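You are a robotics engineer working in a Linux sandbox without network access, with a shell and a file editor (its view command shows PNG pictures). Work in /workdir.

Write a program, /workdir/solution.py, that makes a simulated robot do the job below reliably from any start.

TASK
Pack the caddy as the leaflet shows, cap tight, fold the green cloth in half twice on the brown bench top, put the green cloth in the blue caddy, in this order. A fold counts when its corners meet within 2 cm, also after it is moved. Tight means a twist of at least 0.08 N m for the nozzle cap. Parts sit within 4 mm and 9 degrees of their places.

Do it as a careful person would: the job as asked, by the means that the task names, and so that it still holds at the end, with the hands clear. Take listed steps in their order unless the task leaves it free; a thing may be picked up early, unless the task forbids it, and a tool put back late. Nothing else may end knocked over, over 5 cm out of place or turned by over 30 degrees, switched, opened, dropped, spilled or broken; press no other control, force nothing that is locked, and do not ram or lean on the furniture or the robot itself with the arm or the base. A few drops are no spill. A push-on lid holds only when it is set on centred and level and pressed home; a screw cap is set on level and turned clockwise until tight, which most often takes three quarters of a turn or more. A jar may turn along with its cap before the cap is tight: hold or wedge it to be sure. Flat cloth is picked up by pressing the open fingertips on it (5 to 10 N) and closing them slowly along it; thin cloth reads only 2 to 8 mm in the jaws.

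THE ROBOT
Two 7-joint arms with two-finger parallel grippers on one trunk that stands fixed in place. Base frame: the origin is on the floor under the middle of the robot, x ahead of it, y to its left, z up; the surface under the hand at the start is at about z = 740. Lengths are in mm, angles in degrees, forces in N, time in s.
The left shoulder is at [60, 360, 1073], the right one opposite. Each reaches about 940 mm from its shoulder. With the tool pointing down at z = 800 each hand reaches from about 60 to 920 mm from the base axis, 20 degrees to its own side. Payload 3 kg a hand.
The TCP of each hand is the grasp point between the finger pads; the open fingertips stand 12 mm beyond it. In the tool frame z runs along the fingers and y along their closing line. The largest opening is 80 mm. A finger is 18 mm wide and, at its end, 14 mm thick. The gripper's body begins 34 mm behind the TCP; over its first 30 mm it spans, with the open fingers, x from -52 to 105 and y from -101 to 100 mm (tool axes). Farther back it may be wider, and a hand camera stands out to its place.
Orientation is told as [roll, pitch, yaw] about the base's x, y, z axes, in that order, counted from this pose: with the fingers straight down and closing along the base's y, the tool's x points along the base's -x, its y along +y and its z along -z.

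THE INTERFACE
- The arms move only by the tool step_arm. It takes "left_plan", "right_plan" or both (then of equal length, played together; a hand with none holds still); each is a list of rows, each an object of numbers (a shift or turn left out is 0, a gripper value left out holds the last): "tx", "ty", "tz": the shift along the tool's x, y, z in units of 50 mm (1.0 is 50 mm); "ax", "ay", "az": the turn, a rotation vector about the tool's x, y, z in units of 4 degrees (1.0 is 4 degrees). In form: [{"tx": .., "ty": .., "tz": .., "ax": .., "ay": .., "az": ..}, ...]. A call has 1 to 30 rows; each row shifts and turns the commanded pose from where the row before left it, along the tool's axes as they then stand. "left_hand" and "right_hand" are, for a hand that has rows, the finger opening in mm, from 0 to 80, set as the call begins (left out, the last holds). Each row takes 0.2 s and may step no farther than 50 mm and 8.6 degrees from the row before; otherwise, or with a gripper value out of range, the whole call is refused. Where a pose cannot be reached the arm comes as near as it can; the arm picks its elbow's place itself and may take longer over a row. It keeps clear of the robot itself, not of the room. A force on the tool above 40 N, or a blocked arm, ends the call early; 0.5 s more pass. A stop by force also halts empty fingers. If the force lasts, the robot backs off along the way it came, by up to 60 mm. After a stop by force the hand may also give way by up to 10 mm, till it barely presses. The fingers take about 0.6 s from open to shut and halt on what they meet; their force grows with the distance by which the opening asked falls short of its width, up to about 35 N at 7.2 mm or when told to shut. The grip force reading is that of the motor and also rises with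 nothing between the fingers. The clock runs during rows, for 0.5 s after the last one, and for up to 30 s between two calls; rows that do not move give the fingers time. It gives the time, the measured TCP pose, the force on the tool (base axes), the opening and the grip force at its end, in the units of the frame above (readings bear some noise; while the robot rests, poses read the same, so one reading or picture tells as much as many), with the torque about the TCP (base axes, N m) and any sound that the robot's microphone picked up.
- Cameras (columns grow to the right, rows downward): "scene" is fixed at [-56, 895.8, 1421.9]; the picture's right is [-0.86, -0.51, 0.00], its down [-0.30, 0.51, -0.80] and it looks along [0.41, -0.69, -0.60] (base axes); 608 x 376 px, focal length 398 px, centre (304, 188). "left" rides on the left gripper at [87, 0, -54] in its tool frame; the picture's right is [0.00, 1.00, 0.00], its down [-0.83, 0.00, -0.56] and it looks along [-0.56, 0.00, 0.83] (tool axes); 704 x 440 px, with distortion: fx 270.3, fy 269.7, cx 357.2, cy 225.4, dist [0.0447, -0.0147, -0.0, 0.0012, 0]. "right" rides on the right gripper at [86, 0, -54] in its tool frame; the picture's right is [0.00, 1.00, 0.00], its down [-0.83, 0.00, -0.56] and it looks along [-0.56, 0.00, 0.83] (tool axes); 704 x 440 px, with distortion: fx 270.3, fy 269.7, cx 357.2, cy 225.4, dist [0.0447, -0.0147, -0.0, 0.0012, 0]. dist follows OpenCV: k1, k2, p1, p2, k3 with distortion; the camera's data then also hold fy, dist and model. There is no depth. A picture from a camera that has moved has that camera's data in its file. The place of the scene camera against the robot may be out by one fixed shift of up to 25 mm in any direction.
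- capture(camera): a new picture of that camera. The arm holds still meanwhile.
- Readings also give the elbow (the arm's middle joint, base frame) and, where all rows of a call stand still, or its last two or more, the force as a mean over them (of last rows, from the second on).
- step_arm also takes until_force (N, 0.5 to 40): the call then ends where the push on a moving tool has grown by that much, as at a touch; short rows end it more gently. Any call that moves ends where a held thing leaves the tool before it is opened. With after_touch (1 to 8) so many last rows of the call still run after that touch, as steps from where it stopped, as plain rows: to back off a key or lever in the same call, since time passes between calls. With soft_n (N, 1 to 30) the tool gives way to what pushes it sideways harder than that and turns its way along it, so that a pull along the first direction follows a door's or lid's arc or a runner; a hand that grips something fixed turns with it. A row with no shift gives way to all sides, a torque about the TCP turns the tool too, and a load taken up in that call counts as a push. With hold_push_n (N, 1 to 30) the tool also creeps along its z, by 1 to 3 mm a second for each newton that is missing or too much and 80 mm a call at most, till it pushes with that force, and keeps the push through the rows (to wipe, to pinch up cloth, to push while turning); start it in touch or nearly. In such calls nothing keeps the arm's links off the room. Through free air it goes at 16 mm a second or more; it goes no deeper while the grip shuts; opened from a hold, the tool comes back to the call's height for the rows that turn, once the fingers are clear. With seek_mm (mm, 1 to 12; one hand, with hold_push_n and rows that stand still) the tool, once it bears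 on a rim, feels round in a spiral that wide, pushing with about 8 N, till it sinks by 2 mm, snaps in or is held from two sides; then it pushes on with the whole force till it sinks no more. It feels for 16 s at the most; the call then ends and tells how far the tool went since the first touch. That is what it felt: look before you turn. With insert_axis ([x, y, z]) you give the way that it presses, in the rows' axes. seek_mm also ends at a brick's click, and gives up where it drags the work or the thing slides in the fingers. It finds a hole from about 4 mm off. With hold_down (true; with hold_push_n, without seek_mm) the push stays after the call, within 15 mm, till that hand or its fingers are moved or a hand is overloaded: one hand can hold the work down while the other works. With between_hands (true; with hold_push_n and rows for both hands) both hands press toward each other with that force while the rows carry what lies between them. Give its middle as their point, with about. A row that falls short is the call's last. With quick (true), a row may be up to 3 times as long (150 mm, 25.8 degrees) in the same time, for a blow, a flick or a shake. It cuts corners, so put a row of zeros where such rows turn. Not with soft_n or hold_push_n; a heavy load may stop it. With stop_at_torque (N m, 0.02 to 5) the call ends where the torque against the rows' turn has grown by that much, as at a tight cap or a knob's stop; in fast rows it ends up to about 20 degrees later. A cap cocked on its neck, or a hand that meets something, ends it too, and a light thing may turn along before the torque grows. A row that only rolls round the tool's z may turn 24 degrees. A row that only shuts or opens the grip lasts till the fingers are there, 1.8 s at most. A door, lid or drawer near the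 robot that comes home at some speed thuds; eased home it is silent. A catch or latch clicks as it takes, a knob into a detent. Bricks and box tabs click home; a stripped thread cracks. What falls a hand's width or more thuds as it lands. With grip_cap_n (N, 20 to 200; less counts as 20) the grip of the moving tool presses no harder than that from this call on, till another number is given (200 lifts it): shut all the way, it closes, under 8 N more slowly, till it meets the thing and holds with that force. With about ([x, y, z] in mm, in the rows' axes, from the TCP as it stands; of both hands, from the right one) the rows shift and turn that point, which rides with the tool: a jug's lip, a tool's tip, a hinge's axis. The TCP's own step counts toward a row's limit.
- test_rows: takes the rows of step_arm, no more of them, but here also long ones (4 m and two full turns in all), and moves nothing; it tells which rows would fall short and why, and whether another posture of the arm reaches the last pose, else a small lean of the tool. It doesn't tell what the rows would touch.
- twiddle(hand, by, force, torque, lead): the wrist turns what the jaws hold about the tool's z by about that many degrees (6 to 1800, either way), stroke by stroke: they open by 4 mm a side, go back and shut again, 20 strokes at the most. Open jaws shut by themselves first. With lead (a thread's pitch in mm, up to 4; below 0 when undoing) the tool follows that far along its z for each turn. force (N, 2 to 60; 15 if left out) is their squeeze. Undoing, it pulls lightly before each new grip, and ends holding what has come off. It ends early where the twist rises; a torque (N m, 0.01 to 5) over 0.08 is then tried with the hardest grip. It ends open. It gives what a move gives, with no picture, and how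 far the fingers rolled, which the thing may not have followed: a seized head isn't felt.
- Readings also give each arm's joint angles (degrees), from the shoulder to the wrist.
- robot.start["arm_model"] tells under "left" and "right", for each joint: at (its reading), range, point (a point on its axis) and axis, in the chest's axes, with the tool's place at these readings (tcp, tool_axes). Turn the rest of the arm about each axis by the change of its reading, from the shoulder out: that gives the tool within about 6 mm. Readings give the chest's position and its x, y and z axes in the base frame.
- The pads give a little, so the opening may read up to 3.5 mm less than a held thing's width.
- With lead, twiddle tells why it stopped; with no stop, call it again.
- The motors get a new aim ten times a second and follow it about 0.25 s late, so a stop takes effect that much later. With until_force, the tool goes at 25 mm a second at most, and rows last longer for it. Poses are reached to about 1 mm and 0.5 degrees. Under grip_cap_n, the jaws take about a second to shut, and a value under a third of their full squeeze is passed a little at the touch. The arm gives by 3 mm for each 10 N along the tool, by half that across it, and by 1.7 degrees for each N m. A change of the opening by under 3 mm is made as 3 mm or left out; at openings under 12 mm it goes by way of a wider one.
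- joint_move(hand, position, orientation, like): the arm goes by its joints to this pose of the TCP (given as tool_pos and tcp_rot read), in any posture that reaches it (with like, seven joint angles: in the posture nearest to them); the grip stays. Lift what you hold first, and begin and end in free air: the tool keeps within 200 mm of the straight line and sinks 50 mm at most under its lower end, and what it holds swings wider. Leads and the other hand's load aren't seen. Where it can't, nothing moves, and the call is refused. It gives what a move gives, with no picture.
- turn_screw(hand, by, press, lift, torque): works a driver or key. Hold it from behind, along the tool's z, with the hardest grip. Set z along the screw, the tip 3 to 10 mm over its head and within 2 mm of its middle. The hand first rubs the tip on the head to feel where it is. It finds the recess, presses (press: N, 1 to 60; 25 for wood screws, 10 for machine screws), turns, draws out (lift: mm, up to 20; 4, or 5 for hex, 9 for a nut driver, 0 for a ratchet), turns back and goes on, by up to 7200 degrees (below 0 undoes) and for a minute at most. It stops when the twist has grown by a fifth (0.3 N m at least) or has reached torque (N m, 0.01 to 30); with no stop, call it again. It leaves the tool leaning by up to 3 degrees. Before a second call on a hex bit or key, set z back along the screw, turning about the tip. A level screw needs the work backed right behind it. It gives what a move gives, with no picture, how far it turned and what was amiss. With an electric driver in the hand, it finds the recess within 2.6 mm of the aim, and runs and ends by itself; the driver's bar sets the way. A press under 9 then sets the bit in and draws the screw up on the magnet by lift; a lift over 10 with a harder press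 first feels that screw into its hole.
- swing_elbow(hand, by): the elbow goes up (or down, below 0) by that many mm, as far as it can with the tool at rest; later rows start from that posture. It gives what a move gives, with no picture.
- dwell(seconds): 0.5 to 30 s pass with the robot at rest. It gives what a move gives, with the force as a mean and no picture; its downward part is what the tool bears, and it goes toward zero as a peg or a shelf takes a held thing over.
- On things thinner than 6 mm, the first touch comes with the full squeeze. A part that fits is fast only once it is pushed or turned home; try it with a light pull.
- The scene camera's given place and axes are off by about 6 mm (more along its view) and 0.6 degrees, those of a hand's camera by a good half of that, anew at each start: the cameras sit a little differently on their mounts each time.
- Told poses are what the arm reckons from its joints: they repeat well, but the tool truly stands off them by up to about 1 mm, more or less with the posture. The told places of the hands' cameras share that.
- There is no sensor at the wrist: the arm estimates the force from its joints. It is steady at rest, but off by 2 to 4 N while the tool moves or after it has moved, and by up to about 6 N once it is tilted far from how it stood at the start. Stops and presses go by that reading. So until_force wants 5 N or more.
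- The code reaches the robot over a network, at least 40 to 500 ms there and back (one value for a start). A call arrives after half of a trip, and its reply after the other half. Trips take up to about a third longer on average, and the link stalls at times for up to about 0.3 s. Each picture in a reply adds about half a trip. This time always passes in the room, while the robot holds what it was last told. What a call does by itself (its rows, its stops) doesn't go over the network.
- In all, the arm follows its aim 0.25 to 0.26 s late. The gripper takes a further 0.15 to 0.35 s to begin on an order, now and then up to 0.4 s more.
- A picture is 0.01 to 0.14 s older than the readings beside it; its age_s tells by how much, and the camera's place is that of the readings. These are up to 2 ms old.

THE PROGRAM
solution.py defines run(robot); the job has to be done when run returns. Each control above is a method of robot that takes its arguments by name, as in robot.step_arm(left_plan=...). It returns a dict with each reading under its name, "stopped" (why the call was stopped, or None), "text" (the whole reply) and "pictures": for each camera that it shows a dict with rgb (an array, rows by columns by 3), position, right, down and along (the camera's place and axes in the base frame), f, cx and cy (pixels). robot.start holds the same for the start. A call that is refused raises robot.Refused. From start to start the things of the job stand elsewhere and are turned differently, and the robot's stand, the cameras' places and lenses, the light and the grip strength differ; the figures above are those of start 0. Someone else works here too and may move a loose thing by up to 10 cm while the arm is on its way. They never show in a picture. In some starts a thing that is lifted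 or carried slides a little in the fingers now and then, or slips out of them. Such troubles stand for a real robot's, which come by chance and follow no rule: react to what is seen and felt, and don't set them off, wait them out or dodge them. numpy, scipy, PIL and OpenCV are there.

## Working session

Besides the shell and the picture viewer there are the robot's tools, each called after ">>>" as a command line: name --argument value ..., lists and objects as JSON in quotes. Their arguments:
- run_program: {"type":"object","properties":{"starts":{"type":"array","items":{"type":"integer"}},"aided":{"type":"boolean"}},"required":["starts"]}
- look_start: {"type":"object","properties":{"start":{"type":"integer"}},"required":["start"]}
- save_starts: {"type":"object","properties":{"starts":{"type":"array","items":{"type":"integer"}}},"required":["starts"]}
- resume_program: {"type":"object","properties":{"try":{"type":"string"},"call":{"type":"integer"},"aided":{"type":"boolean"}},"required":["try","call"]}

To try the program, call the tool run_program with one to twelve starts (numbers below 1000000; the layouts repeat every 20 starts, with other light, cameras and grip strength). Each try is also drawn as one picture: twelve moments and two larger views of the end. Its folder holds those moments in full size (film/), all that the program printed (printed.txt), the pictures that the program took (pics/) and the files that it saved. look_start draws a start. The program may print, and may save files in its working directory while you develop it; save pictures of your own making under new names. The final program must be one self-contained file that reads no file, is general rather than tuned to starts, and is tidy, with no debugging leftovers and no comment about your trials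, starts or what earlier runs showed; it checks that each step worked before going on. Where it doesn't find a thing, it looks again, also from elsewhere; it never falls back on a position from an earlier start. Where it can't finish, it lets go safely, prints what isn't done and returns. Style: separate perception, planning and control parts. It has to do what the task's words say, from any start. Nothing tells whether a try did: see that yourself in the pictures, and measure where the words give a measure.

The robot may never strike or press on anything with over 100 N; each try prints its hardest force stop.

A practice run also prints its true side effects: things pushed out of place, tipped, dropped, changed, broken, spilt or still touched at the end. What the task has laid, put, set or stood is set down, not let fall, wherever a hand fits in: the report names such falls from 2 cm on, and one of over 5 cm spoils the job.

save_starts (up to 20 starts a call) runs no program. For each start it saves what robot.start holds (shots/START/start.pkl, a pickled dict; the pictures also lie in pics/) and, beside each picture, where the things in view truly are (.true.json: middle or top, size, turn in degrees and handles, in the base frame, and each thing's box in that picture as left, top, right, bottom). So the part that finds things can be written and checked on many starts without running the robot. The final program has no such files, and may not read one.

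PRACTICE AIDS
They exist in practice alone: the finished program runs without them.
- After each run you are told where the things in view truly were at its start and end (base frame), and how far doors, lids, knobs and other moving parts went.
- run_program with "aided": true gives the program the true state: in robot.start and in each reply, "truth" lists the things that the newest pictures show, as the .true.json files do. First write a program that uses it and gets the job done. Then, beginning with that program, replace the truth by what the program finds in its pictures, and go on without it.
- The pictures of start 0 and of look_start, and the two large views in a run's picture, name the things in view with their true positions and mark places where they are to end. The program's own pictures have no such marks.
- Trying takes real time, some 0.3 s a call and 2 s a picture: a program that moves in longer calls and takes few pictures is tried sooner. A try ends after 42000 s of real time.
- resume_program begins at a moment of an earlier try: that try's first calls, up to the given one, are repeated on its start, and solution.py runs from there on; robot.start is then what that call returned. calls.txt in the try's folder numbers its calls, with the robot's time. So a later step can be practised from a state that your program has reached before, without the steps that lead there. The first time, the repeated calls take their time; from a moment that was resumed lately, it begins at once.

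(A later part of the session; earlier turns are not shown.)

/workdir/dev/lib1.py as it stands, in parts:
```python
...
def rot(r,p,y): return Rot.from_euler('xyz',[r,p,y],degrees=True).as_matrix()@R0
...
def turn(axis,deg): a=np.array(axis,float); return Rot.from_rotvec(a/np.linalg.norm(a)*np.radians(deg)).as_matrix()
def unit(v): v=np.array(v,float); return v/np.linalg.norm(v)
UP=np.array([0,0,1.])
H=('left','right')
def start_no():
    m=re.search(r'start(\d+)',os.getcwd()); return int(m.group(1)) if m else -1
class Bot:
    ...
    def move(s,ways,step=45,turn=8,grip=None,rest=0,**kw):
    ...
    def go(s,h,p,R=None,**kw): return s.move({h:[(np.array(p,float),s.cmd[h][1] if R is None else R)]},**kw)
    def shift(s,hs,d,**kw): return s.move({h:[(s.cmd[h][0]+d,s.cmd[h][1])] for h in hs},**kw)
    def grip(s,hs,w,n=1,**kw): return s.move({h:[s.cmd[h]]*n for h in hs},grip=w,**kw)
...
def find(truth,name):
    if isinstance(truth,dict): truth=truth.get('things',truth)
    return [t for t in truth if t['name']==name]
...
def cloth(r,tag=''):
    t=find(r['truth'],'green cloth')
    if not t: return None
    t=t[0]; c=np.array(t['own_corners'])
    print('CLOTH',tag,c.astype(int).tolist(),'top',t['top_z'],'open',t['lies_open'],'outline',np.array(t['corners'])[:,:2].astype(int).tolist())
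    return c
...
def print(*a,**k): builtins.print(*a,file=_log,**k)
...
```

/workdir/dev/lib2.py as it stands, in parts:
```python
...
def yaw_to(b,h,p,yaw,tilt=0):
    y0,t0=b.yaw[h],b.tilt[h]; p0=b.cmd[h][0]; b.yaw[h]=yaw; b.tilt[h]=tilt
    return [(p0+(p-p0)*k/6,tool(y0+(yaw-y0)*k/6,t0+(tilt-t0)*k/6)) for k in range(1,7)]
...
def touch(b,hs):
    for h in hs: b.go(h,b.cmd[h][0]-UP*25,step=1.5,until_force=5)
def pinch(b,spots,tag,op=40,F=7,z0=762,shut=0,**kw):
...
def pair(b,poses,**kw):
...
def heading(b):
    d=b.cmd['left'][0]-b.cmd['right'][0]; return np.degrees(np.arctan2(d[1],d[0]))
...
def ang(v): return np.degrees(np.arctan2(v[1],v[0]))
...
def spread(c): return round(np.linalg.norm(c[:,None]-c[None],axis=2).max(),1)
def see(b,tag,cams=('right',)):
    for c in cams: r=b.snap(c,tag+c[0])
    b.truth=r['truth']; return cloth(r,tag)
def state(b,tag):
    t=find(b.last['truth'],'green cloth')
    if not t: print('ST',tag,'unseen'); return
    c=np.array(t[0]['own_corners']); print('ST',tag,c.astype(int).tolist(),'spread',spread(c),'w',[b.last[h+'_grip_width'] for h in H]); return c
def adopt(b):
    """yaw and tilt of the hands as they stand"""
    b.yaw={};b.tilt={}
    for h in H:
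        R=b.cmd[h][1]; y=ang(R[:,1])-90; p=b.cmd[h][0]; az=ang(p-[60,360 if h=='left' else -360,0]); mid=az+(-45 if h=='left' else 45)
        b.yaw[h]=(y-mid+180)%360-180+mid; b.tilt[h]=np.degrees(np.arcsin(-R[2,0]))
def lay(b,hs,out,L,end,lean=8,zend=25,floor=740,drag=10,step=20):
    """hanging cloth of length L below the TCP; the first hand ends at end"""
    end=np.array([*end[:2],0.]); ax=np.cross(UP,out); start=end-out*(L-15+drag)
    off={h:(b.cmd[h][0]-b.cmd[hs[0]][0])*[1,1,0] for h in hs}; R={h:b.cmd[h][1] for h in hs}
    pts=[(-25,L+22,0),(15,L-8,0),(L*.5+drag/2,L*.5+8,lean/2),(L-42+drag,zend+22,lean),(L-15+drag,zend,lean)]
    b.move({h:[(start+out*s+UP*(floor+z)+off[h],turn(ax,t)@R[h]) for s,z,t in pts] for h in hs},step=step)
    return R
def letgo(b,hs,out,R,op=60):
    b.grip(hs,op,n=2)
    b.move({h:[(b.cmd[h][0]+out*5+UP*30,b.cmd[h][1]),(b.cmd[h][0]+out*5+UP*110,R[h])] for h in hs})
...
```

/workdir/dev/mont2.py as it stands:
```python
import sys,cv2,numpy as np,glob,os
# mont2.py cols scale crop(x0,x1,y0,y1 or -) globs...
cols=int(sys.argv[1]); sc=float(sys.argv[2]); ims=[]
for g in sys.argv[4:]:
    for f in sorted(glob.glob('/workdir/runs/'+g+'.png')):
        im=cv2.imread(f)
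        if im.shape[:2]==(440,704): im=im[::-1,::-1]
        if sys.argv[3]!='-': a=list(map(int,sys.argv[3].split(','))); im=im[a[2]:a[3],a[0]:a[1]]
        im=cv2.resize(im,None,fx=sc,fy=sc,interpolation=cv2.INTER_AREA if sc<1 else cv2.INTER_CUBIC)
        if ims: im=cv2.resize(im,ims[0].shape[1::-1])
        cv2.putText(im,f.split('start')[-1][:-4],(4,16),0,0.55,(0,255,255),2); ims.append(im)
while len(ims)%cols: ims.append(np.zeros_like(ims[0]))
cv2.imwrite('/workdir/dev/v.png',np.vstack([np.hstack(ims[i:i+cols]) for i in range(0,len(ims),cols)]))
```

```bash
cd /workdir; for d in runs/020*; do echo == $d; grep -E "PINCH|ST |FOLD|CLAMP|TXT|^K|STOP" $d/log.txt | grep -v "as much as" | cut -c1-250; done; python3 dev/mont2.py 4 0.65 - '020_start5/[ab][0-5]?'
```

```text
== runs/020_start14
PINCH a0 [3.1, 2.8]
ST hang [[741, 53, 766], [420, 55, 767], [413, 49, 767], [729, 47, 767]] spread 328.0 w [2.8, 2.4]
ST laid [[743, 85, 741], [423, 78, 733], [415, 75, 731], [733, 79, 742]] spread 328.3 w [2.8, 2.4]
FOLD1 [7. 3. 4.] [10.  6. -1.]
K [-24.5 236.5 729. ] E [-23. 434. 714.]
   TXT ['left hand out of reach, approached as far as the arm can: row 3 (row 3: the arm would meet the other arm; short by 7.0 mm and 0.0 degrees)']
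== runs/020_start15
PINCH a0 [2.7, 3.1]
ST hang [[692, 160, 767], [370, 158, 767], [364, 154, 767], [683, 151, 769]] spread 328.1 w [2.3, 2.7]
   TXT ['right hand out of reach, approached as far as the arm can: row 18 (row 18: the arm is stretched; short by 17.0 mm and 0.0 degrees)']
== runs/020_start5
PINCH a0 [3.5, 2.4]
ST hang [[645, 60, 770], [324, 51, 766], [316, 49, 767], [633, 51, 772]] spread 329.2 w [2.4, 2.8]
ST laid [[642, 83, 741], [322, 82, 734], [314, 76, 732], [633, 80, 742]] spread 328.2 w [2.4, 2.8]
FOLD1 [7. 6. 2.] [ 9.  2. -1.]
K [-25.5 239.  730. ] E [-35. 433. 741.]
   STOP stopped in row 2 (left hand): the force on the tool passed its limit at 43 N (the readings are from after the stop); the commanded pose is now the mea
== runs/020_start7
PINCH a0 [2.1, 2.8]
ST hang [[592, 12, 768], [271, 0, 769], [265, -6, 770], [577, 2, 768]] spread 327.5 w [2.8, 2.4]
ST laid [[595, 34, 741], [275, 29, 734], [267, 25, 732], [586, 28, 742]] spread 328.2 w [2.8, 2.4]
FOLD1 [7. 4. 3.] [ 9.  6. -1.]
K [-23.5 237.  731.5] E [-29. 434. 725.]
   TXT ['left hand out of reach, approached as far as the arm can: row 5 (row 5: joint 3, 4 at its end (1 is at the shoulder); short by 20.0 mm and 5.0 degrees)']
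```

View /workdir/dev/v.png

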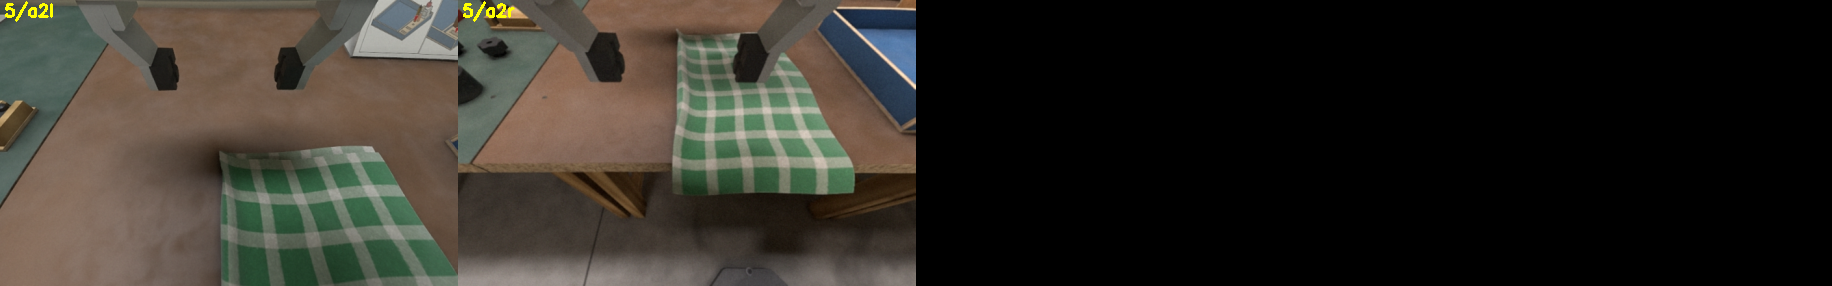

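```bash
cd /workdir
cat > dev/e17.py <<'E'
def outline(b):
    t=find(b.last['truth'],'green cloth')[0]; return np.array(t['corners'])
def lean(yaw,x=0,y=0):
    """tool at this yaw whose wrist leans toward +x and +y by these angles"""
    return turn([0,1,0],x)@turn([-1,0,0],y)@rot(0,0,yaw)
def P(*a): return np.array(a,float)
def corner(b,idx): return state(b,'-')[idx].mean(0)
def take_end(b,idx,edge,tag,over=27,opE=40,inE=30):
    K=corner(b,idx)
    if K[0]>edge-over+8:
        d=K[0]-(edge-over); x=K[0]+over+13
        b.move({'right':[(P(x,K[1]+42,850),lean(0)),(P(x,K[1]+42,775),lean(0))]},grip=40)
        touch(b,['right']); b.grip(['right'],40,n=2,hold_push_n=6)
        b.shift(['right'],P(-d,0,0),step=8,hold_push_n=6)
        b.shift(['right'],UP*70); see(b,tag+'d'); K=corner(b,idx)
    R=lean(-5,0,-45); x=edge-17; z=741
    b.move({'right':[(P(x,K[1]-50,830),R),(P(x,K[1]-50,z),R)]},grip=64)
    see(b,tag+'0')
    b.go('right',P(x,K[1]+12,z),step=20); b.grip(['right'],0,n=4)
    print('CLAMP',b.last['right_grip_width']); see(b,tag+'1')
    ol=outline(b); E=ol[np.argmax(ol[:,0]-ol[:,1])]; print('E',E-K)
    b.move({'right':[(b.cmd['right'][0]+[0,0,24],lean(-5,0,-30)),(b.cmd['right'][0]+[18,0,30],lean(-5,-5,-20))]})
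    e=P(E[0]-inE+opE/2,E[1]+18,0)
    b.move({'left':[(P(e[0]+20,e[1]+60,880),lean(-90,0,15)),(e+UP*830,lean(-90,0,15)),(e+UP*775,lean(-90,0,15))]},grip=opE)
    see(b,tag+'2',['left']); touch(b,['left']); b.grip(['left'],0,n=4,hold_push_n=8)
    print('PINCH',b.last['left_grip_width']); see(b,tag+'3',H)
    return b.cmd['left'][0][0]-edge+17
def two(b,pts,W,**kw):
    b.move({'right':[(P(x,y,z),lean(0,-12,a)) for x,y,z,a in pts],'left':[(P(x+W,y+4,z),lean(-90,12,15+a*.5)) for x,y,z,a in pts]},**kw)
def run(robot):
    b=Bot(robot); adopt(b); n=start_no()//20
    A,B,C,D=cloth(robot.start)
    cad=[t for t in find(robot.start['truth'],'blue caddy') if 'top' in t][0]['top']; cx,cy=cad[0],cad[1]-35; edge=cx-175
    o=(A+B+C+D)/4; u=unit(A+D-B-C); th=ang(u); hw=np.linalg.norm(A+D-B-C)/4; S=20
    pinch(b,{'right':(o-u*(hw-S),th),'left':(o+u*(hw-S),th)},'a0',50,8)
    yk=cy+180; xs=max(edge+5,350); p=b.cmd['right'][0]; a=heading(b); L=202
    pair(b,[([p[0],p[1],740+L+25],a),([xs+20,yk+20,740+L+25],90)],step=30,rest=2)
    state(b,'hang')
    out=P(1,0,0); R=lay(b,H[::-1],out,L,[xs+190,yk+20]); state(b,'laid'); letgo(b,H,out,R)
    A,B,C,D=see(b,'a2',['right']); print('FOLD1',B-C,A-D)
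    b.move({'left':yaw_to(b,'left',P(edge+260,yk+250,950),-90),'right':yaw_to(b,'right',P(edge+60,yk+20,880),0)})
    W=take_end(b,[1,2],edge,'b')-8
    x=edge-17 if n%2==0 else max(edge+25,330); L=308; y0=yk
    two(b,[(x+15,y0+40,860,-10),(x+15,y0+100,980,0),(x,y0+60,740+L+25,0),(x,y0-22,740+L+25,0)],W,step=30,rest=3)
    see(b,'hang2',['scene','right'])
    two(b,[(x,y0+15,740+L-8,0),(x,y0+165,740+L-158,0)],W,step=20,rest=1)
    c=see(b,'out',['scene','right']); K2=(c[0]+c[3])/2; print('K2',K2-[x,y0,0])
    two(b,[(x,y0+150,740+L-175,0),(x,K2[1]+70,800,-10),(x,K2[1]+24,764,-15)],W,step=20,rest=1)
    see(b,'back',['scene','right','left'])
    b.grip(H,36,n=2)
    b.move({h:[(b.cmd[h][0]+[0,-4,25],b.cmd[h][1]),(b.cmd[h][0]+[0,-10,100],b.cmd[h][1])] for h in H})
    c=see(b,'f2',['scene','right','left']); print('FOLD2',spread(c),(c-c.mean(0))[:,:2].round().tolist())
    b.shift(['left'],P(40,80,50))
    W=take_end(b,[0,1,2,3],edge,'c')-8
    L=150; x=cx-92; p=b.cmd['right'][0]
    two(b,[(p[0]+10,p[1]+50,860,0),(p[0]+10,p[1]+80,782+L+25,0),(x,cy-65,782+L+25,0)],W,step=30,rest=2)
    see(b,'hang3',['scene','right'])
    two(b,[(x,cy-65,746+L+15,0),(x,cy-35,746+L-10,0),(x,cy+55,800,5),(x,cy+88,772,10)],W,step=20,rest=1)
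    b.grip(H,30,n=2); b.shift(H,UP*110)
    c=see(b,'end',['scene','right','left']); print('FINAL',spread(c),(c-[cx,cy+35,0]).tolist())
E
cat dev/lib1.py dev/lib2.py dev/e17.py > solution.py
```

```text
(no output)
```

>>> run_program --starts '[5,25,15,20]' --aided true

```text
start 5: the program ran to its end; ended at 82 s after 46 calls; force stops 0; side effects: wk cloth on the floor; picture: runs/021_start5/film.png
truly, at the start (base frame, mm): square bottle middle [686.0, -365.0, 795.0], turned -167.0 degrees; round brush middle [553.0, -370.0, 808.0], turned -90.0 degrees; flat pencil middle [507.0, -370.0, 806.0], turned -90.0 degrees; clamp pad middle [735.0, -253.0, 770.0], turned 56.0 degrees; clamp pad middle [360.0, -320.0, 770.0], turned -119.0 degrees; nozzle cap middle [609.0, -365.0, 755.0], turned -21.0 degrees; green cloth middle [602.0, 249.0, 741.0], its own corners [[359.0, 354.0, 741.0], [446.0, 45.0, 741.0], [835.0, 148.0, 741.0], [748.0, 458.0, 741.0]], 100% lying open; brown bench top top [695.0, 35.0, 740.0], turned -90.0 degrees; blue caddy top [520.0, -125.0, 746.0], turned -90.0 degrees; blue caddy middle [520.0, -160.0, 761.0], turned -90.0 degrees; green rib middle [471.0, -472.0, 761.0], turned -90.0 degrees; black rib middle [466.0, -509.0, 761.0], turned -90.0 degrees; red rib middle [477.0, -546.0, 761.0], turned -90.0 degrees; blue rib middle [469.0, -583.0, 761.0], turned -90.0 degrees; tip block middle [663.0, -490.0, 760.0], turned -90.0 degrees; white rib middle [464.0, -620.0, 761.0], turned -90.0 degrees
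truly, at the end (base frame, mm): square bottle middle [686.0, -365.0, 795.0], turned -167.0 degrees; round brush middle [553.0, -370.0, 808.0], turned -90.0 degrees; flat pencil middle [507.0, -370.0, 806.0], turned -90.0 degrees; clamp pad middle [735.0, -253.0, 770.0], turned 56.0 degrees; clamp pad middle [360.0, -320.0, 770.0], turned -119.0 degrees; nozzle cap middle [609.0, -365.0, 755.0], turned -21.0 degrees; green cloth middle [312.0, 110.0, 18.0], its own corners [[324.0, 197.0, 5.0], [433.0, 52.0, 6.0], [429.0, 33.0, 1.0], [283.0, 205.0, 2.0]], 24% lying open; brown bench top top [695.0, 35.0, 740.0], turned -90.0 degrees; blue caddy top [520.0, -125.0, 746.0], turned -90.0 degrees; blue caddy middle [520.0, -160.0, 761.0], turned -90.0 degrees; clamp screw middle [687.0, 548.0, 831.0], turned -90.0 degrees; upright c-clamp middle [670.0, 548.0, 793.0], turned -90.0 degrees; iron weight middle [455.0, 575.0, 770.0], turned -90.0 degrees

start 25: the program ran to its end; ended at 65 s after 27 calls; force stops 0; side effects: wk cloth is still touched; picture: runs/021_start25/film.png
truly, at the start (base frame, mm): square bottle middle [686.0, -365.0, 795.0], turned -167.0 degrees; round brush middle [553.0, -370.0, 808.0], turned -90.0 degrees; flat pencil middle [507.0, -370.0, 806.0], turned -90.0 degrees; clamp pad middle [735.0, -254.0, 770.0], turned 56.0 degrees; clamp pad middle [360.0, -321.0, 770.0], turned -119.0 degrees; nozzle cap middle [609.0, -365.0, 755.0], turned -21.0 degrees; green cloth middle [602.0, 249.0, 741.0], its own corners [[360.0, 354.0, 741.0], [446.0, 44.0, 741.0], [835.0, 148.0, 741.0], [748.0, 458.0, 741.0]], 100% lying open; brown bench top top [695.0, 35.0, 740.0], turned -90.0 degrees; blue caddy top [520.0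, -125.0, 746.0], turned -90.0 degrees; blue caddy middle [520.0, -160.0, 761.0], turned -90.0 degrees; green rib middle [471.0, -472.0, 761.0], turned -90.0 degrees; black rib middle [466.0, -509.0, 761.0], turned -90.0 degrees; tip block middle [662.0, -491.0, 760.0], turned -90.0 degrees; red rib middle [476.0, -546.0, 761.0], turned -90.0 degrees; blue rib middle [469.0, -583.0, 761.0], turned -90.0 degrees; root block middle [678.0, -565.0, 757.0], turned -90.0 degrees
truly, at the end (base frame, mm): square bottle middle [686.0, -365.0, 795.0], turned -167.0 degrees; round brush middle [553.0, -370.0, 808.0], turned -90.0 degrees; flat pencil middle [507.0, -370.0, 806.0], turned -90.0 degrees; clamp pad middle [735.0, -254.0, 770.0], turned 56.0 degrees; clamp pad middle [360.0, -321.0, 770.0], turned -119.0 degrees; nozzle cap middle [609.0, -365.0, 755.0], turned -21.0 degrees; green cloth middle [418.0, 160.0, 744.0], its own corners [[330.0, 330.0, 743.0], [329.0, 37.0, 763.0], [333.0, 34.0, 769.0], [338.0, 324.0, 741.0]], 48% lying open; brown bench top top [695.0, 35.0, 740.0], turned -90.0 degrees; blue caddy top [520.0, -125.0, 746.0], turned -90.0 degrees; blue caddy middle [520.0, -160.0, 761.0], turned -90.0 degrees

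start 15: the program ran to its end; ended at 92 s after 58 calls; force stops 0; side effects: wk cloth on the floor; picture: runs/021_start15/film.png
truly, at the start (base frame, mm): square bottle middle [729.0, -273.0, 795.0], turned 113.0 degrees; round brush middle [603.0, -270.0, 808.0], turned -90.0 degrees; flat pencil middle [557.0, -270.0, 806.0], turned -90.0 degrees; clamp pad middle [422.0, -254.0, 770.0], turned -122.0 degrees; clamp pad middle [461.0, -320.0, 770.0], turned -52.0 degrees; nozzle cap middle [793.0, -132.0, 755.0], turned 25.0 degrees; green cloth middle [622.0, 318.0, 741.0], its own corners [[439.0, 509.0, 741.0], [398.0, 190.0, 741.0], [797.0, 135.0, 741.0], [838.0, 454.0, 741.0]], 100% lying open; brown bench top top [745.0, 135.0, 740.0], turned -90.0 degrees; blue caddy top [570.0, -25.0, 746.0], turned -90.0 degrees; green rib middle [521.0, -372.0, 761.0], turned -90.0 degrees; blue caddy middle [570.0, -60.0, 761.0], turned -90.0 degrees; black rib middle [516.0, -409.0, 761.0], turned -90.0 degrees; red rib middle [527.0, -446.0, 761.0], turned -90.0 degrees; blue rib middle [519.0, -483.0, 761.0], turned -90.0 degrees; white rib middle [514.0, -520.0, 761.0], turned -90.0 degrees; tip block middle [713.0, -390.0, 760.0], turned -90.0 degrees
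truly, at the end (base frame, mm): square bottle middle [729.0, -273.0, 795.0], turned 113.0 degrees; round brush middle [603.0, -270.0, 808.0], turned -90.0 degrees; flat pencil middle [557.0, -270.0, 806.0], turned -90.0 degrees; clamp pad middle [422.0, -254.0, 770.0], turned -122.0 degrees; clamp pad middle [461.0, -320.0, 770.0], turned -52.0 degrees; nozzle cap middle [793.0, -132.0, 755.0], turned 25.0 degrees; green cloth middle [342.0, 182.0, 15.0], its own corners [[284.0, 321.0, 17.0], [475.0, 137.0, 1.0], [468.0, 111.0, 1.0], [284.0, 221.0, 23.0]], 28% lying open; brown bench top top [745.0, 135.0, 740.0], turned -90.0 degrees; blue caddy top [570.0, -25.0, 746.0], turned -90.0 degrees; blue caddy middle [570.0, -60.0, 761.0], turned -90.0 degrees

start 20: the program ran to its end; ended at 73 s after 30 calls; force stops 0; side effects: wk cloth is still touched; picture: runs/021_start20/film.png
truly, at the start (base frame, mm): square bottle middle [741.0, -323.0, 795.0], turned -169.0 degrees; round brush middle [453.0, -270.0, 808.0], turned -90.0 degrees; flat pencil middle [407.0, -270.0, 806.0], turned -90.0 degrees; clamp pad middle [301.0, -324.0, 770.0], turned -11.0 degrees; clamp pad middle [604.0, -280.0, 770.0], turned -74.0 degrees; nozzle cap middle [601.0, -163.0, 755.0], turned -84.0 degrees; green cloth middle [484.0, 323.0, 741.0], its own corners [[299.0, 512.0, 741.0], [262.0, 192.0, 741.0], [662.0, 142.0, 741.0], [698.0, 462.0, 741.0]], 100% lying open; brown bench top top [595.0, 135.0, 740.0], turned -90.0 degrees; blue caddy top [420.0, -25.0, 746.0], turned -90.0 degrees; tip block middle [563.0, -390.0, 760.0], turned -90.0 degrees; leaflet middle [793.0, -24.0, 873.0], turned -90.0 degrees; root block middle [578.0, -465.0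, 757.0], turned -90.0 degrees; blue caddy middle [420.0, -60.0, 761.0], turned -90.0 degrees; hinge bracket middle [548.0, -520.0, 754.0], turned -90.0 degrees; green rib middle [371.0, -372.0, 761.0], turned -90.0 degrees; black rib middle [366.0, -409.0, 761.0], turned -90.0 degrees
truly, at the end (base frame, mm): square bottle middle [741.0, -323.0, 795.0], turned -169.0 degrees; round brush middle [453.0, -270.0, 808.0], turned -90.0 degrees; flat pencil middle [407.0, -270.0, 806.0], turned -90.0 degrees; clamp pad middle [301.0, -324.0, 770.0], turned -11.0 degrees; clamp pad middle [604.0, -280.0, 770.0], turned -74.0 degrees; nozzle cap middle [601.0, -163.0, 755.0], turned -84.0 degrees; green cloth middle [419.0, 208.0, 904.0], its own corners [[342.0, 230.0, 741.0], [322.0, 200.0, 1023.0], [329.0, 199.0, 1030.0], [376.0, 191.0, 741.0]], 11% lying open; brown bench top top [595.0, 135.0, 740.0], turned -90.0 degrees; blue caddy top [420.0, -25.0, 746.0], turned -90.0 degrees; blue caddy middle [420.0, -60.0, 761.0], turned -90.0 degrees; leaflet middle [793.0, -24.0, 873.0], turned -90.0 degrees
```

```bash
cd /workdir; for d in runs/021*; do echo == $d; grep -E "PINCH|FOLD|CLAMP|TXT|^K|^E|STOP|CLOTH|FINAL" $d/log.txt | grep -v "as much as" | sed 's/top .*outline/ol/' | cut -c1-250; done; python3 dev/mont2.py 4 0.65 - '021_start5/[abcfoe]*'
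```

```text
== runs/021_start15
CLOTH  [[439, 509, 741], [398, 190, 741], [797, 135, 741], [838, 454, 741]] ol [[398, 190], [797, 135], [838, 454], [439, 509]]
PINCH a0 [2.7, 3.1]
CLOTH a2 [[409, 444, 757], [405, 124, 742], [410, 119, 741], [437, 424, 741]] ol [[409, 444], [405, 124], [604, 116], [604, 433]]
FOLD1 [-5.  5.  1.] [-28.  20.  16.]
CLOTH bd [[396, 444, 752], [369, 126, 727], [373, 122, 729], [428, 420, 741]] ol [[369, 126], [560, 100], [590, 415], [396, 444]]
CLOTH b0 [[396, 444, 752], [369, 126, 727], [373, 122, 729], [428, 420, 741]] ol [[369, 126], [560, 100], [590, 415], [396, 444]]
CLAMP 2.7
CLOTH b1 [[386, 432, 754], [365, 138, 739], [372, 134, 741], [417, 410, 741]] ol [[365, 138], [548, 89], [578, 404], [386, 432]]
E [177. -35.  24.]
CLOTH b2 [[383, 429, 753], [381, 138, 765], [388, 135, 770], [415, 407, 741]] ol [[381, 138], [549, 89], [577, 405], [383, 429]]
PINCH 0.0
CLOTH b3 [[383, 428, 754], [380, 138, 765], [387, 135, 770], [415, 406, 741]] ol [[380, 138], [550, 89], [577, 405], [383, 428]]
CLOTH hang2 [[348, 109, 778], [361, 97, 1065], [368, 97, 1072], [381, 92, 780]] ol [[302, 82], [390, 21], [474, 137], [424, 170]]
CLOTH out [[365, 190, 730], [367, 285, 887], [374, 285, 894], [394, 148, 719]] ol [[335, 262], [401, 111], [478, 106], [404, 293]]
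K2 [  1.5  49.  724.5]
CLOTH back [[367, 175, 722], [367, 194, 760], [373, 192, 767], [394, 147, 717]] ol [[353, 247], [377, 127], [478, 105], [469, 251]]
CLOTH f2 [[346, 252, 199], [474, 134, 3], [472, 111, 1], [338, 169, 187]] ol [[222, 150], [472, 111], [454, 192], [217, 192]]
FOLD2 273.8 [[-62.0, 86.0], [66.0, -32.0], [64.0, -56.0], [-70.0, 2.0]]
CLOTH cd [[284, 321, 17], [475, 137, 1], [468, 111, 1], [284, 221, 23]] ol [[205, 172], [468, 111], [475, 186], [284, 321]]
CLOTH c0 [[284, 321, 17], [475, 137, 1], [468, 111, 1], [284, 221, 23]] ol [[205, 172], [468, 111], [475, 186], [284, 321]]
CLAMP 0.0
CLOTH c1 [[284, 321, 17], [475, 137, 1], [468, 111, 1], [284, 221, 23]] ol [[205, 172], [468, 111], [475, 186], [284, 321]]
E [ 90.2 -86.5  -9.5]
   TXT ['left hand out of reach, approached as far as the arm can: row 3 (row 3: the arm would meet the other arm; short by 28.0 mm and 3.0 degrees)']
== runs/021_start20
CLOTH  [[299, 512, 741], [262, 192, 741], [662, 142, 741], [698, 462, 741]] ol [[262, 192], [662, 142], [698, 462], [299, 512]]
PINCH a0 [3.1, 3.1]
CLOTH a2 [[357, 445, 743], [356, 123, 742], [361, 118, 741], [363, 439, 741]] ol [[357, 445], [356, 123], [555, 114], [554, 432]]
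FOLD1 [-5.  5.  1.] [-6.  6.  2.]
CLOTH bd [[275, 444, 743], [216, 130, 725], [222, 125, 729], [279, 438, 741]] ol [[216, 130], [404, 89], [465, 390], [275, 444]]
CLOTH b0 [[275, 444, 743], [217, 130, 725], [222, 125, 728], [279, 438, 741]] ol [[217, 130], [404, 89], [465, 390], [275, 444]]
CLAMP 2.7
CLOTH b1 [[262, 436, 743], [212, 141, 739], [220, 138, 741], [268, 431, 741]] ol [[212, 141], [391, 89], [453, 383], [262, 436]]
E [172.  -38.5  21.5]
CLOTH b2 [[259, 433, 743], [223, 143, 764], [230, 140, 768], [265, 427, 741]] ol [[223, 143], [391, 89], [451, 384], [259, 433]]
PINCH 2.0
CLOTH b3 [[259, 433, 743], [223, 143, 764], [231, 140, 768], [265, 427, 741]] ol [[223, 143], [385, 89], [451, 385], [259, 433]]
   TXT ['right hand out of reach, approached as far as the arm can: row 14 (row 14: the arm would meet the other arm; short by 21.0 mm and 0.0 degrees)']
== runs/021_start25
CLOTH  [[360, 354, 741], [446, 44, 741], [835, 148, 741], [748, 458, 741]] ol [[360, 354], [446, 44], [835, 148], [748, 458]]
PINCH a0 [2.6, 3.0]
CLOTH a2 [[357, 344, 743], [356, 23, 742], [363, 17, 741], [364, 337, 741]] ol [[357, 344], [356, 23], [554, 14], [554, 332]]
FOLD1 [-7.  6.  1.] [-7.  7.  2.]
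CLOTH bd [[344, 346, 743], [319, 26, 724], [324, 20, 727], [350, 338, 741]] ol [[324, 20], [508, -1], [538, 313], [344, 346]]
CLOTH b0 [[344, 346, 743], [319, 26, 725], [324, 20, 728], [350, 338, 741]] ol [[324, 20], [508, -1], [538, 313], [344, 346]]
CLAMP 3.1
CLOTH b1 [[335, 335, 743], [316, 37, 739], [320, 33, 742], [342, 330, 741]] ol [[316, 37], [496, -11], [529, 305], [335, 335]]
E [175.  -34.   26.5]
CLOTH b2 [[330, 330, 743], [329, 37, 763], [333, 34, 769], [338, 324, 741]] ol [[329, 37], [497, -11], [526, 305], [330, 330]]
   TXT ["left hand out of reach, approached as far as the arm can: row 3 (row 3: the arm would meet the robot's body; short by 0.0 mm and 0.0 degrees)"]
== runs/021_start5
CLOTH  [[359, 354, 741], [446, 45, 741], [835, 148, 741], [748, 458, 741]] ol [[359, 354], [446, 45], [835, 148], [748, 458]]
PINCH a0 [2.4, 2.4]
CLOTH a2 [[356, 345, 743], [356, 23, 742], [363, 17, 741], [363, 337, 741]] ol [[356, 345], [356, 23], [555, 16], [553, 334]]
FOLD1 [-7.  6.  1.] [-7.  8.  2.]
CLOTH bd [[340, 346, 743], [319, 25, 727], [324, 18, 729], [347, 337, 741]] ol [[324, 18], [510, 2], [535, 315], [340, 346]]
CLOTH b0 [[340, 346, 743], [319, 25, 727], [324, 18, 729], [347, 337, 741]] ol [[324, 18], [510, 2], [535, 315], [340, 346]]
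CLAMP 2.8
CLOTH b1 [[327, 331, 738], [316, 36, 738], [323, 31, 742], [334, 324, 738]] ol [[316, 36], [496, -11], [521, 304], [327, 331]]
E [174.5 -32.5  25.5]
CLOTH b2 [[324, 326, 735], [330, 36, 763], [337, 32, 770], [332, 318, 733]] ol [[330, 36], [498, -11], [518, 305], [324, 326]]
PINCH 0.0
CLOTH b3 [[324, 326, 735], [328, 36, 762], [334, 32, 769], [332, 318, 733]] ol [[328, 36], [498, -11], [518, 305], [324, 326]]
CLOTH hang2 [[331, -34, 774], [314, -2, 1063], [320, -3, 1073], [354, -46, 777]] ol [[269, -62], [377, -86], [418, 16], [342, 60]]
CLOTH out [[324, 65, 689], [318, 185, 885], [324, 184, 894], [352, 38, 702]] ol [[267, 143], [372, 8], [429, 24], [358, 184]]
K2 [ 10.   31.5 695.5]
CLOTH back [[316, 58, 686], [317, 76, 761], [323, 74, 769], [353, 33, 697]] ol [[286, 124], [329, 20], [435, 33], [393, 153]]
CLOTH f2 [[324, 197, 5], [433, 52, 6], [429, 33, 1], [283, 205, 2]] ol [[194, 167], [256, 42], [429, 33], [354, 186]]
FOLD2 225.6 [[-43.0, 75.0], [66.0, -70.0], [62.0, -89.0], [-84.0, 83.0]]
   TXT ['right hand out of reach, approached as far as the arm can: row 3 (row 3: the arm would meet the other arm; short by 21.0 mm and 3.0 degrees)']
```

View /workdir/dev/v.png

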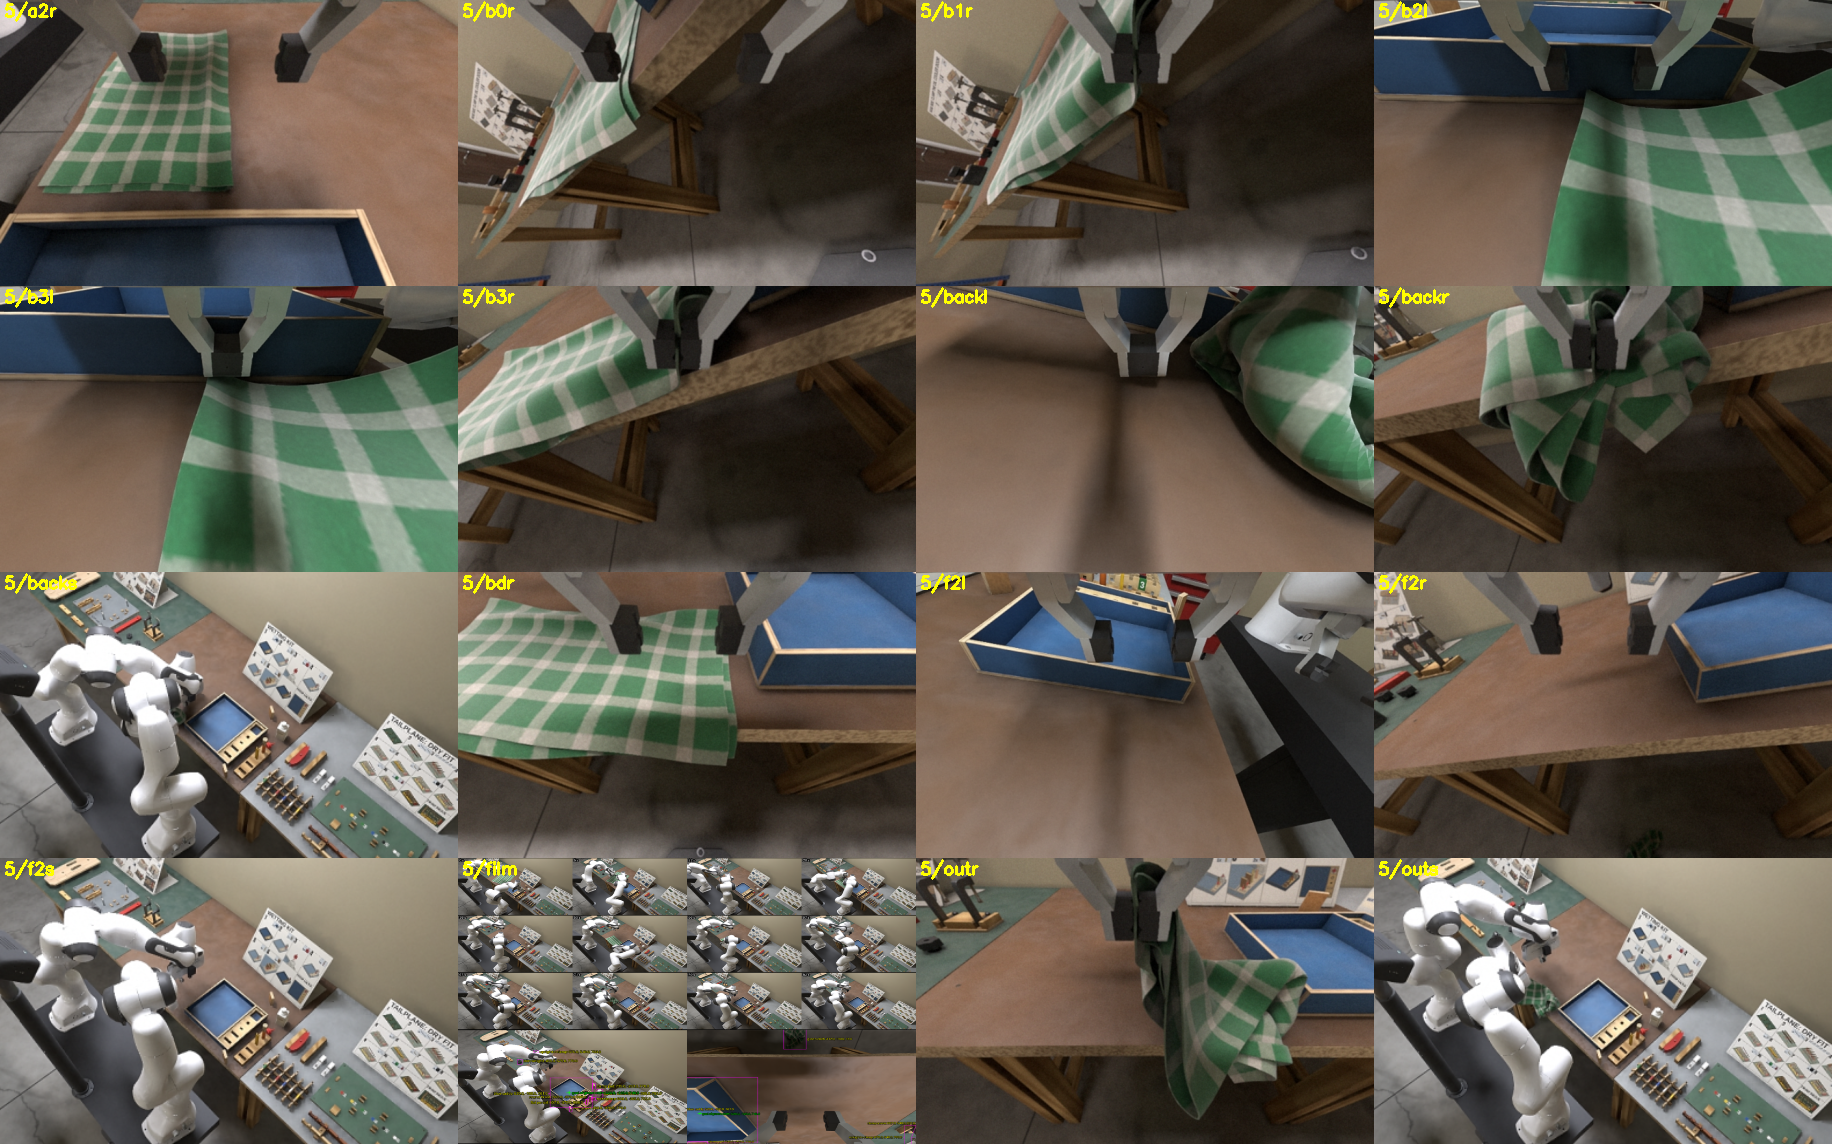

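```bash
cd /workdir; for s in 5 15 20; do echo == $s; grep -A9 "^E " runs/021_start$s/log.txt | head -9 | grep -v -E "CLOTH|STOP" | cut -c1-200; done; grep -E "ST (hang|laid)" runs/021*/log.txt; tail -4 runs/021_start20/log.txt | cut -c1-200;  tail -3 runs/021_start25/log.txt | cut -c1-200; python3 dev/mont2.py 3 0.9 - '021_start20/b[23]l' '021_start20/b3r' '021_start15/b[23]l' '021_start15/a2r'
```

```text
== 5
E [174.5 -32.5  25.5]
t 55.8 (332) r [343.9, 34.0, 768.6] [20.6, -2.9, -4.6] e [-2.1  0.5 -2.4] F [-2.6, -0.9, 1.6] w 2.8 22.7 q [ 23  33  34 145  34 -14  19]
t 58.5 (356) l [488.6, 7.4, 776.6] [-1.5, -14.8, -89.7] e [2.6 0.4 1.6] F [7.3, 1.1, 7.5] w 39.9 0.1 q [-102  -39  142  123   72   36 -106]
t 60.2 (374) l [488.1, 7.3, 771.2] [-1.3, -14.8, -89.8] e [ 2.1  0.3 21.2] F [2.6, 0.8, 3.1] w 39.9 0.0 q [-102  -40  142  123   73   35 -106]
t 62.1 (390) l [487.0, 6.8, 769.5] [-0.8, -14.7, -90.0] e [-1.1 -0.5 -1.7] F [5.4, 0.7, 5.5] w 0.0 18.0 q [-102  -40  142  123   74   35 -107]
PINCH 0.0
== 15
E [177. -35.  24.]
t 50.5 (298) r [394.3, 136.4, 768.6] [20.6, -3.2, -4.6] e [-1.7  0.4 -2.4] F [1.1, 0.3, 0.0] w 2.7 39.6 q [ 45  37  14 125  27  -1  32]
t 53.9 (330) l [539.9, 104.9, 773.9] [-1.1, -14.7, -89.4] e [ 1.9 -2.1 -1.1] F [3.2, 1.2, 4.4] w 40.6 0.1 q [-18  40  38 129 -30  18 -49]
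t 55.9 (351) l [539.1, 103.8, 773.6] [-1.1, -14.7, -89.8] e [ 1.1 -3.2 23.6] F [0.8, 0.6, -0.4] w 40.6 0.0 q [-41  62  60 124 -71  38 -25]
t 57.8 (371) l [539.5, 103.1, 764.7] [-1.3, -14.7, -89.7] e [ 0.4 -0.7 -8.9] F [-0.8, 1.4, 2.5] w 0.0 26.6 q [-40  63  59 123 -71  37 -24]
PINCH 0.0
== 20
E [172.  -38.5  21.5]
t 58.2 (345) r [244.9, 139.4, 769.2] [20.4, -3.5, -4.7] e [-1.1 -0.1 -1.8] F [-1.3, -2.4, 0.0] w 2.7 26.7 q [ 95  34 -16 127  95   6  -7]
t 61.8 (378) l [384.0, 109.3, 770.8] [-2.5, -14.4, -89.2] e [ 3.   2.3 -4.2] F [13.2, 0.4, 10.8] w 39.8 0.1 q [  34   20    9  148   68   10 -114]
t 66.2 (416) l [384.4, 109.6, 769.1] [-2.4, -14.4, -89.2] e [ 0.4  0.3 23.3] F [12.7, 0.0, 9.9] w 39.8 0.1 q [  34   20    9  148   68   10 -115]
t 68.2 (434) l [384.7, 109.5, 769.5] [-2.2, -14.5, -89.2] e [ 0.3 -0.1  0.4] F [12.6, 0.6, 8.7] w 2.0 26.6 q [  34   20    9  148   69   10 -116]
PINCH 2.0
t 72.6 (484) r [336.2, 199.0, 1027.8] [0.0, -12.2, -0.1] e [  6.2 101.  -45.2] F [-0.3, -0.8, 0.7] w 2.7 26.8 q [126  29 -68 110  19  54  52]
runs/021_start15/log.txt:ST hang [[433, 446, 768], [423, 125, 766], [430, 120, 766], [441, 439, 770]] spread 326.0 w [3.1, 2.7]
runs/021_start15/log.txt:ST laid [[409, 444, 758], [405, 124, 742], [410, 119, 741], [437, 424, 741]] spread 325.4 w [3.1, 2.7]
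runs/021_start20/log.txt:ST hang [[379, 445, 768], [374, 123, 766], [376, 119, 766], [389, 439, 772]] spread 326.0 w [2.7, 2.7]
runs/021_start20/log.txt:ST laid [[357, 445, 743], [356, 123, 742], [361, 118, 741], [363, 439, 741]] spread 327.0 w [2.7, 2.7]
runs/021_start25/log.txt:ST hang [[378, 345, 769], [380, 24, 766], [382, 19, 766], [383, 337, 771]] spread 326.0 w [2.9, 2.5]
runs/021_start25/log.txt:ST laid [[356, 344, 743], [356, 23, 742], [363, 18, 741], [364, 338, 741]] spread 326.1 w [2.9, 2.6]
runs/021_start5/log.txt:ST hang [[382, 345, 769], [381, 24, 767], [383, 19, 767], [385, 335, 770]] spread 326.0 w [2.4, 2.4]
runs/021_start5/log.txt:ST laid [[356, 345, 743], [356, 23, 742], [363, 17, 741], [363, 337, 741]] spread 328.1 w [2.4, 2.4]
CLOTH b3 [[259, 433, 743], [223, 143, 764], [231, 140, 768], [265, 427, 741]] top 789.0 open 0.48 outline [[223, 143], [385, 89], [451, 385], [259, 433]]
t 72.6 (484) r [336.2, 199.0, 1027.8] [0.0, -12.2, -0.1] e [  6.2 101.  -45.2] F [-0.3, -0.8, 0.7] w 2.7 26.8 q [126  29 -68 110  19  54  52]
t 72.6 (484) l [470.1, 194.8, 1053.0] [-10.1, -15.0, -87.1] e [ -8.6  92.8 -20. ] F [-0.6, -0.6, 0.3] w 2.0 27.0 q [ 35 -15 -19 137  14  62 -78]
   TXT ['right hand out of reach, approached as far as the arm can: row 14 (row 14: the arm would meet the other arm; short by 21.0 mm and 0.0 degrees)']
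t 63.0 (398) l [488.0, 8.8, 776.1] [-1.5, -14.6, -89.9] e [ 2.   1.8 26.1] F [10.2, 0.4, 9.0] w 40.4 0.0 q [-104  -38  145  123   70   34 -105]
t 64.6 (412) l [488.2, 8.7, 775.9] [-1.3, -14.6, -90.1] e [ 0.2 -0.1 -0.2] F [9.4, -0.8, 7.7] w 0.0 26.7 q [-105  -38  145  123   70   34 -105]
   TXT ["left hand out of reach, approached as far as the arm can: row 3 (row 3: the arm would meet the robot's body; short by 0.0 mm and 0.0 degrees)"]
```

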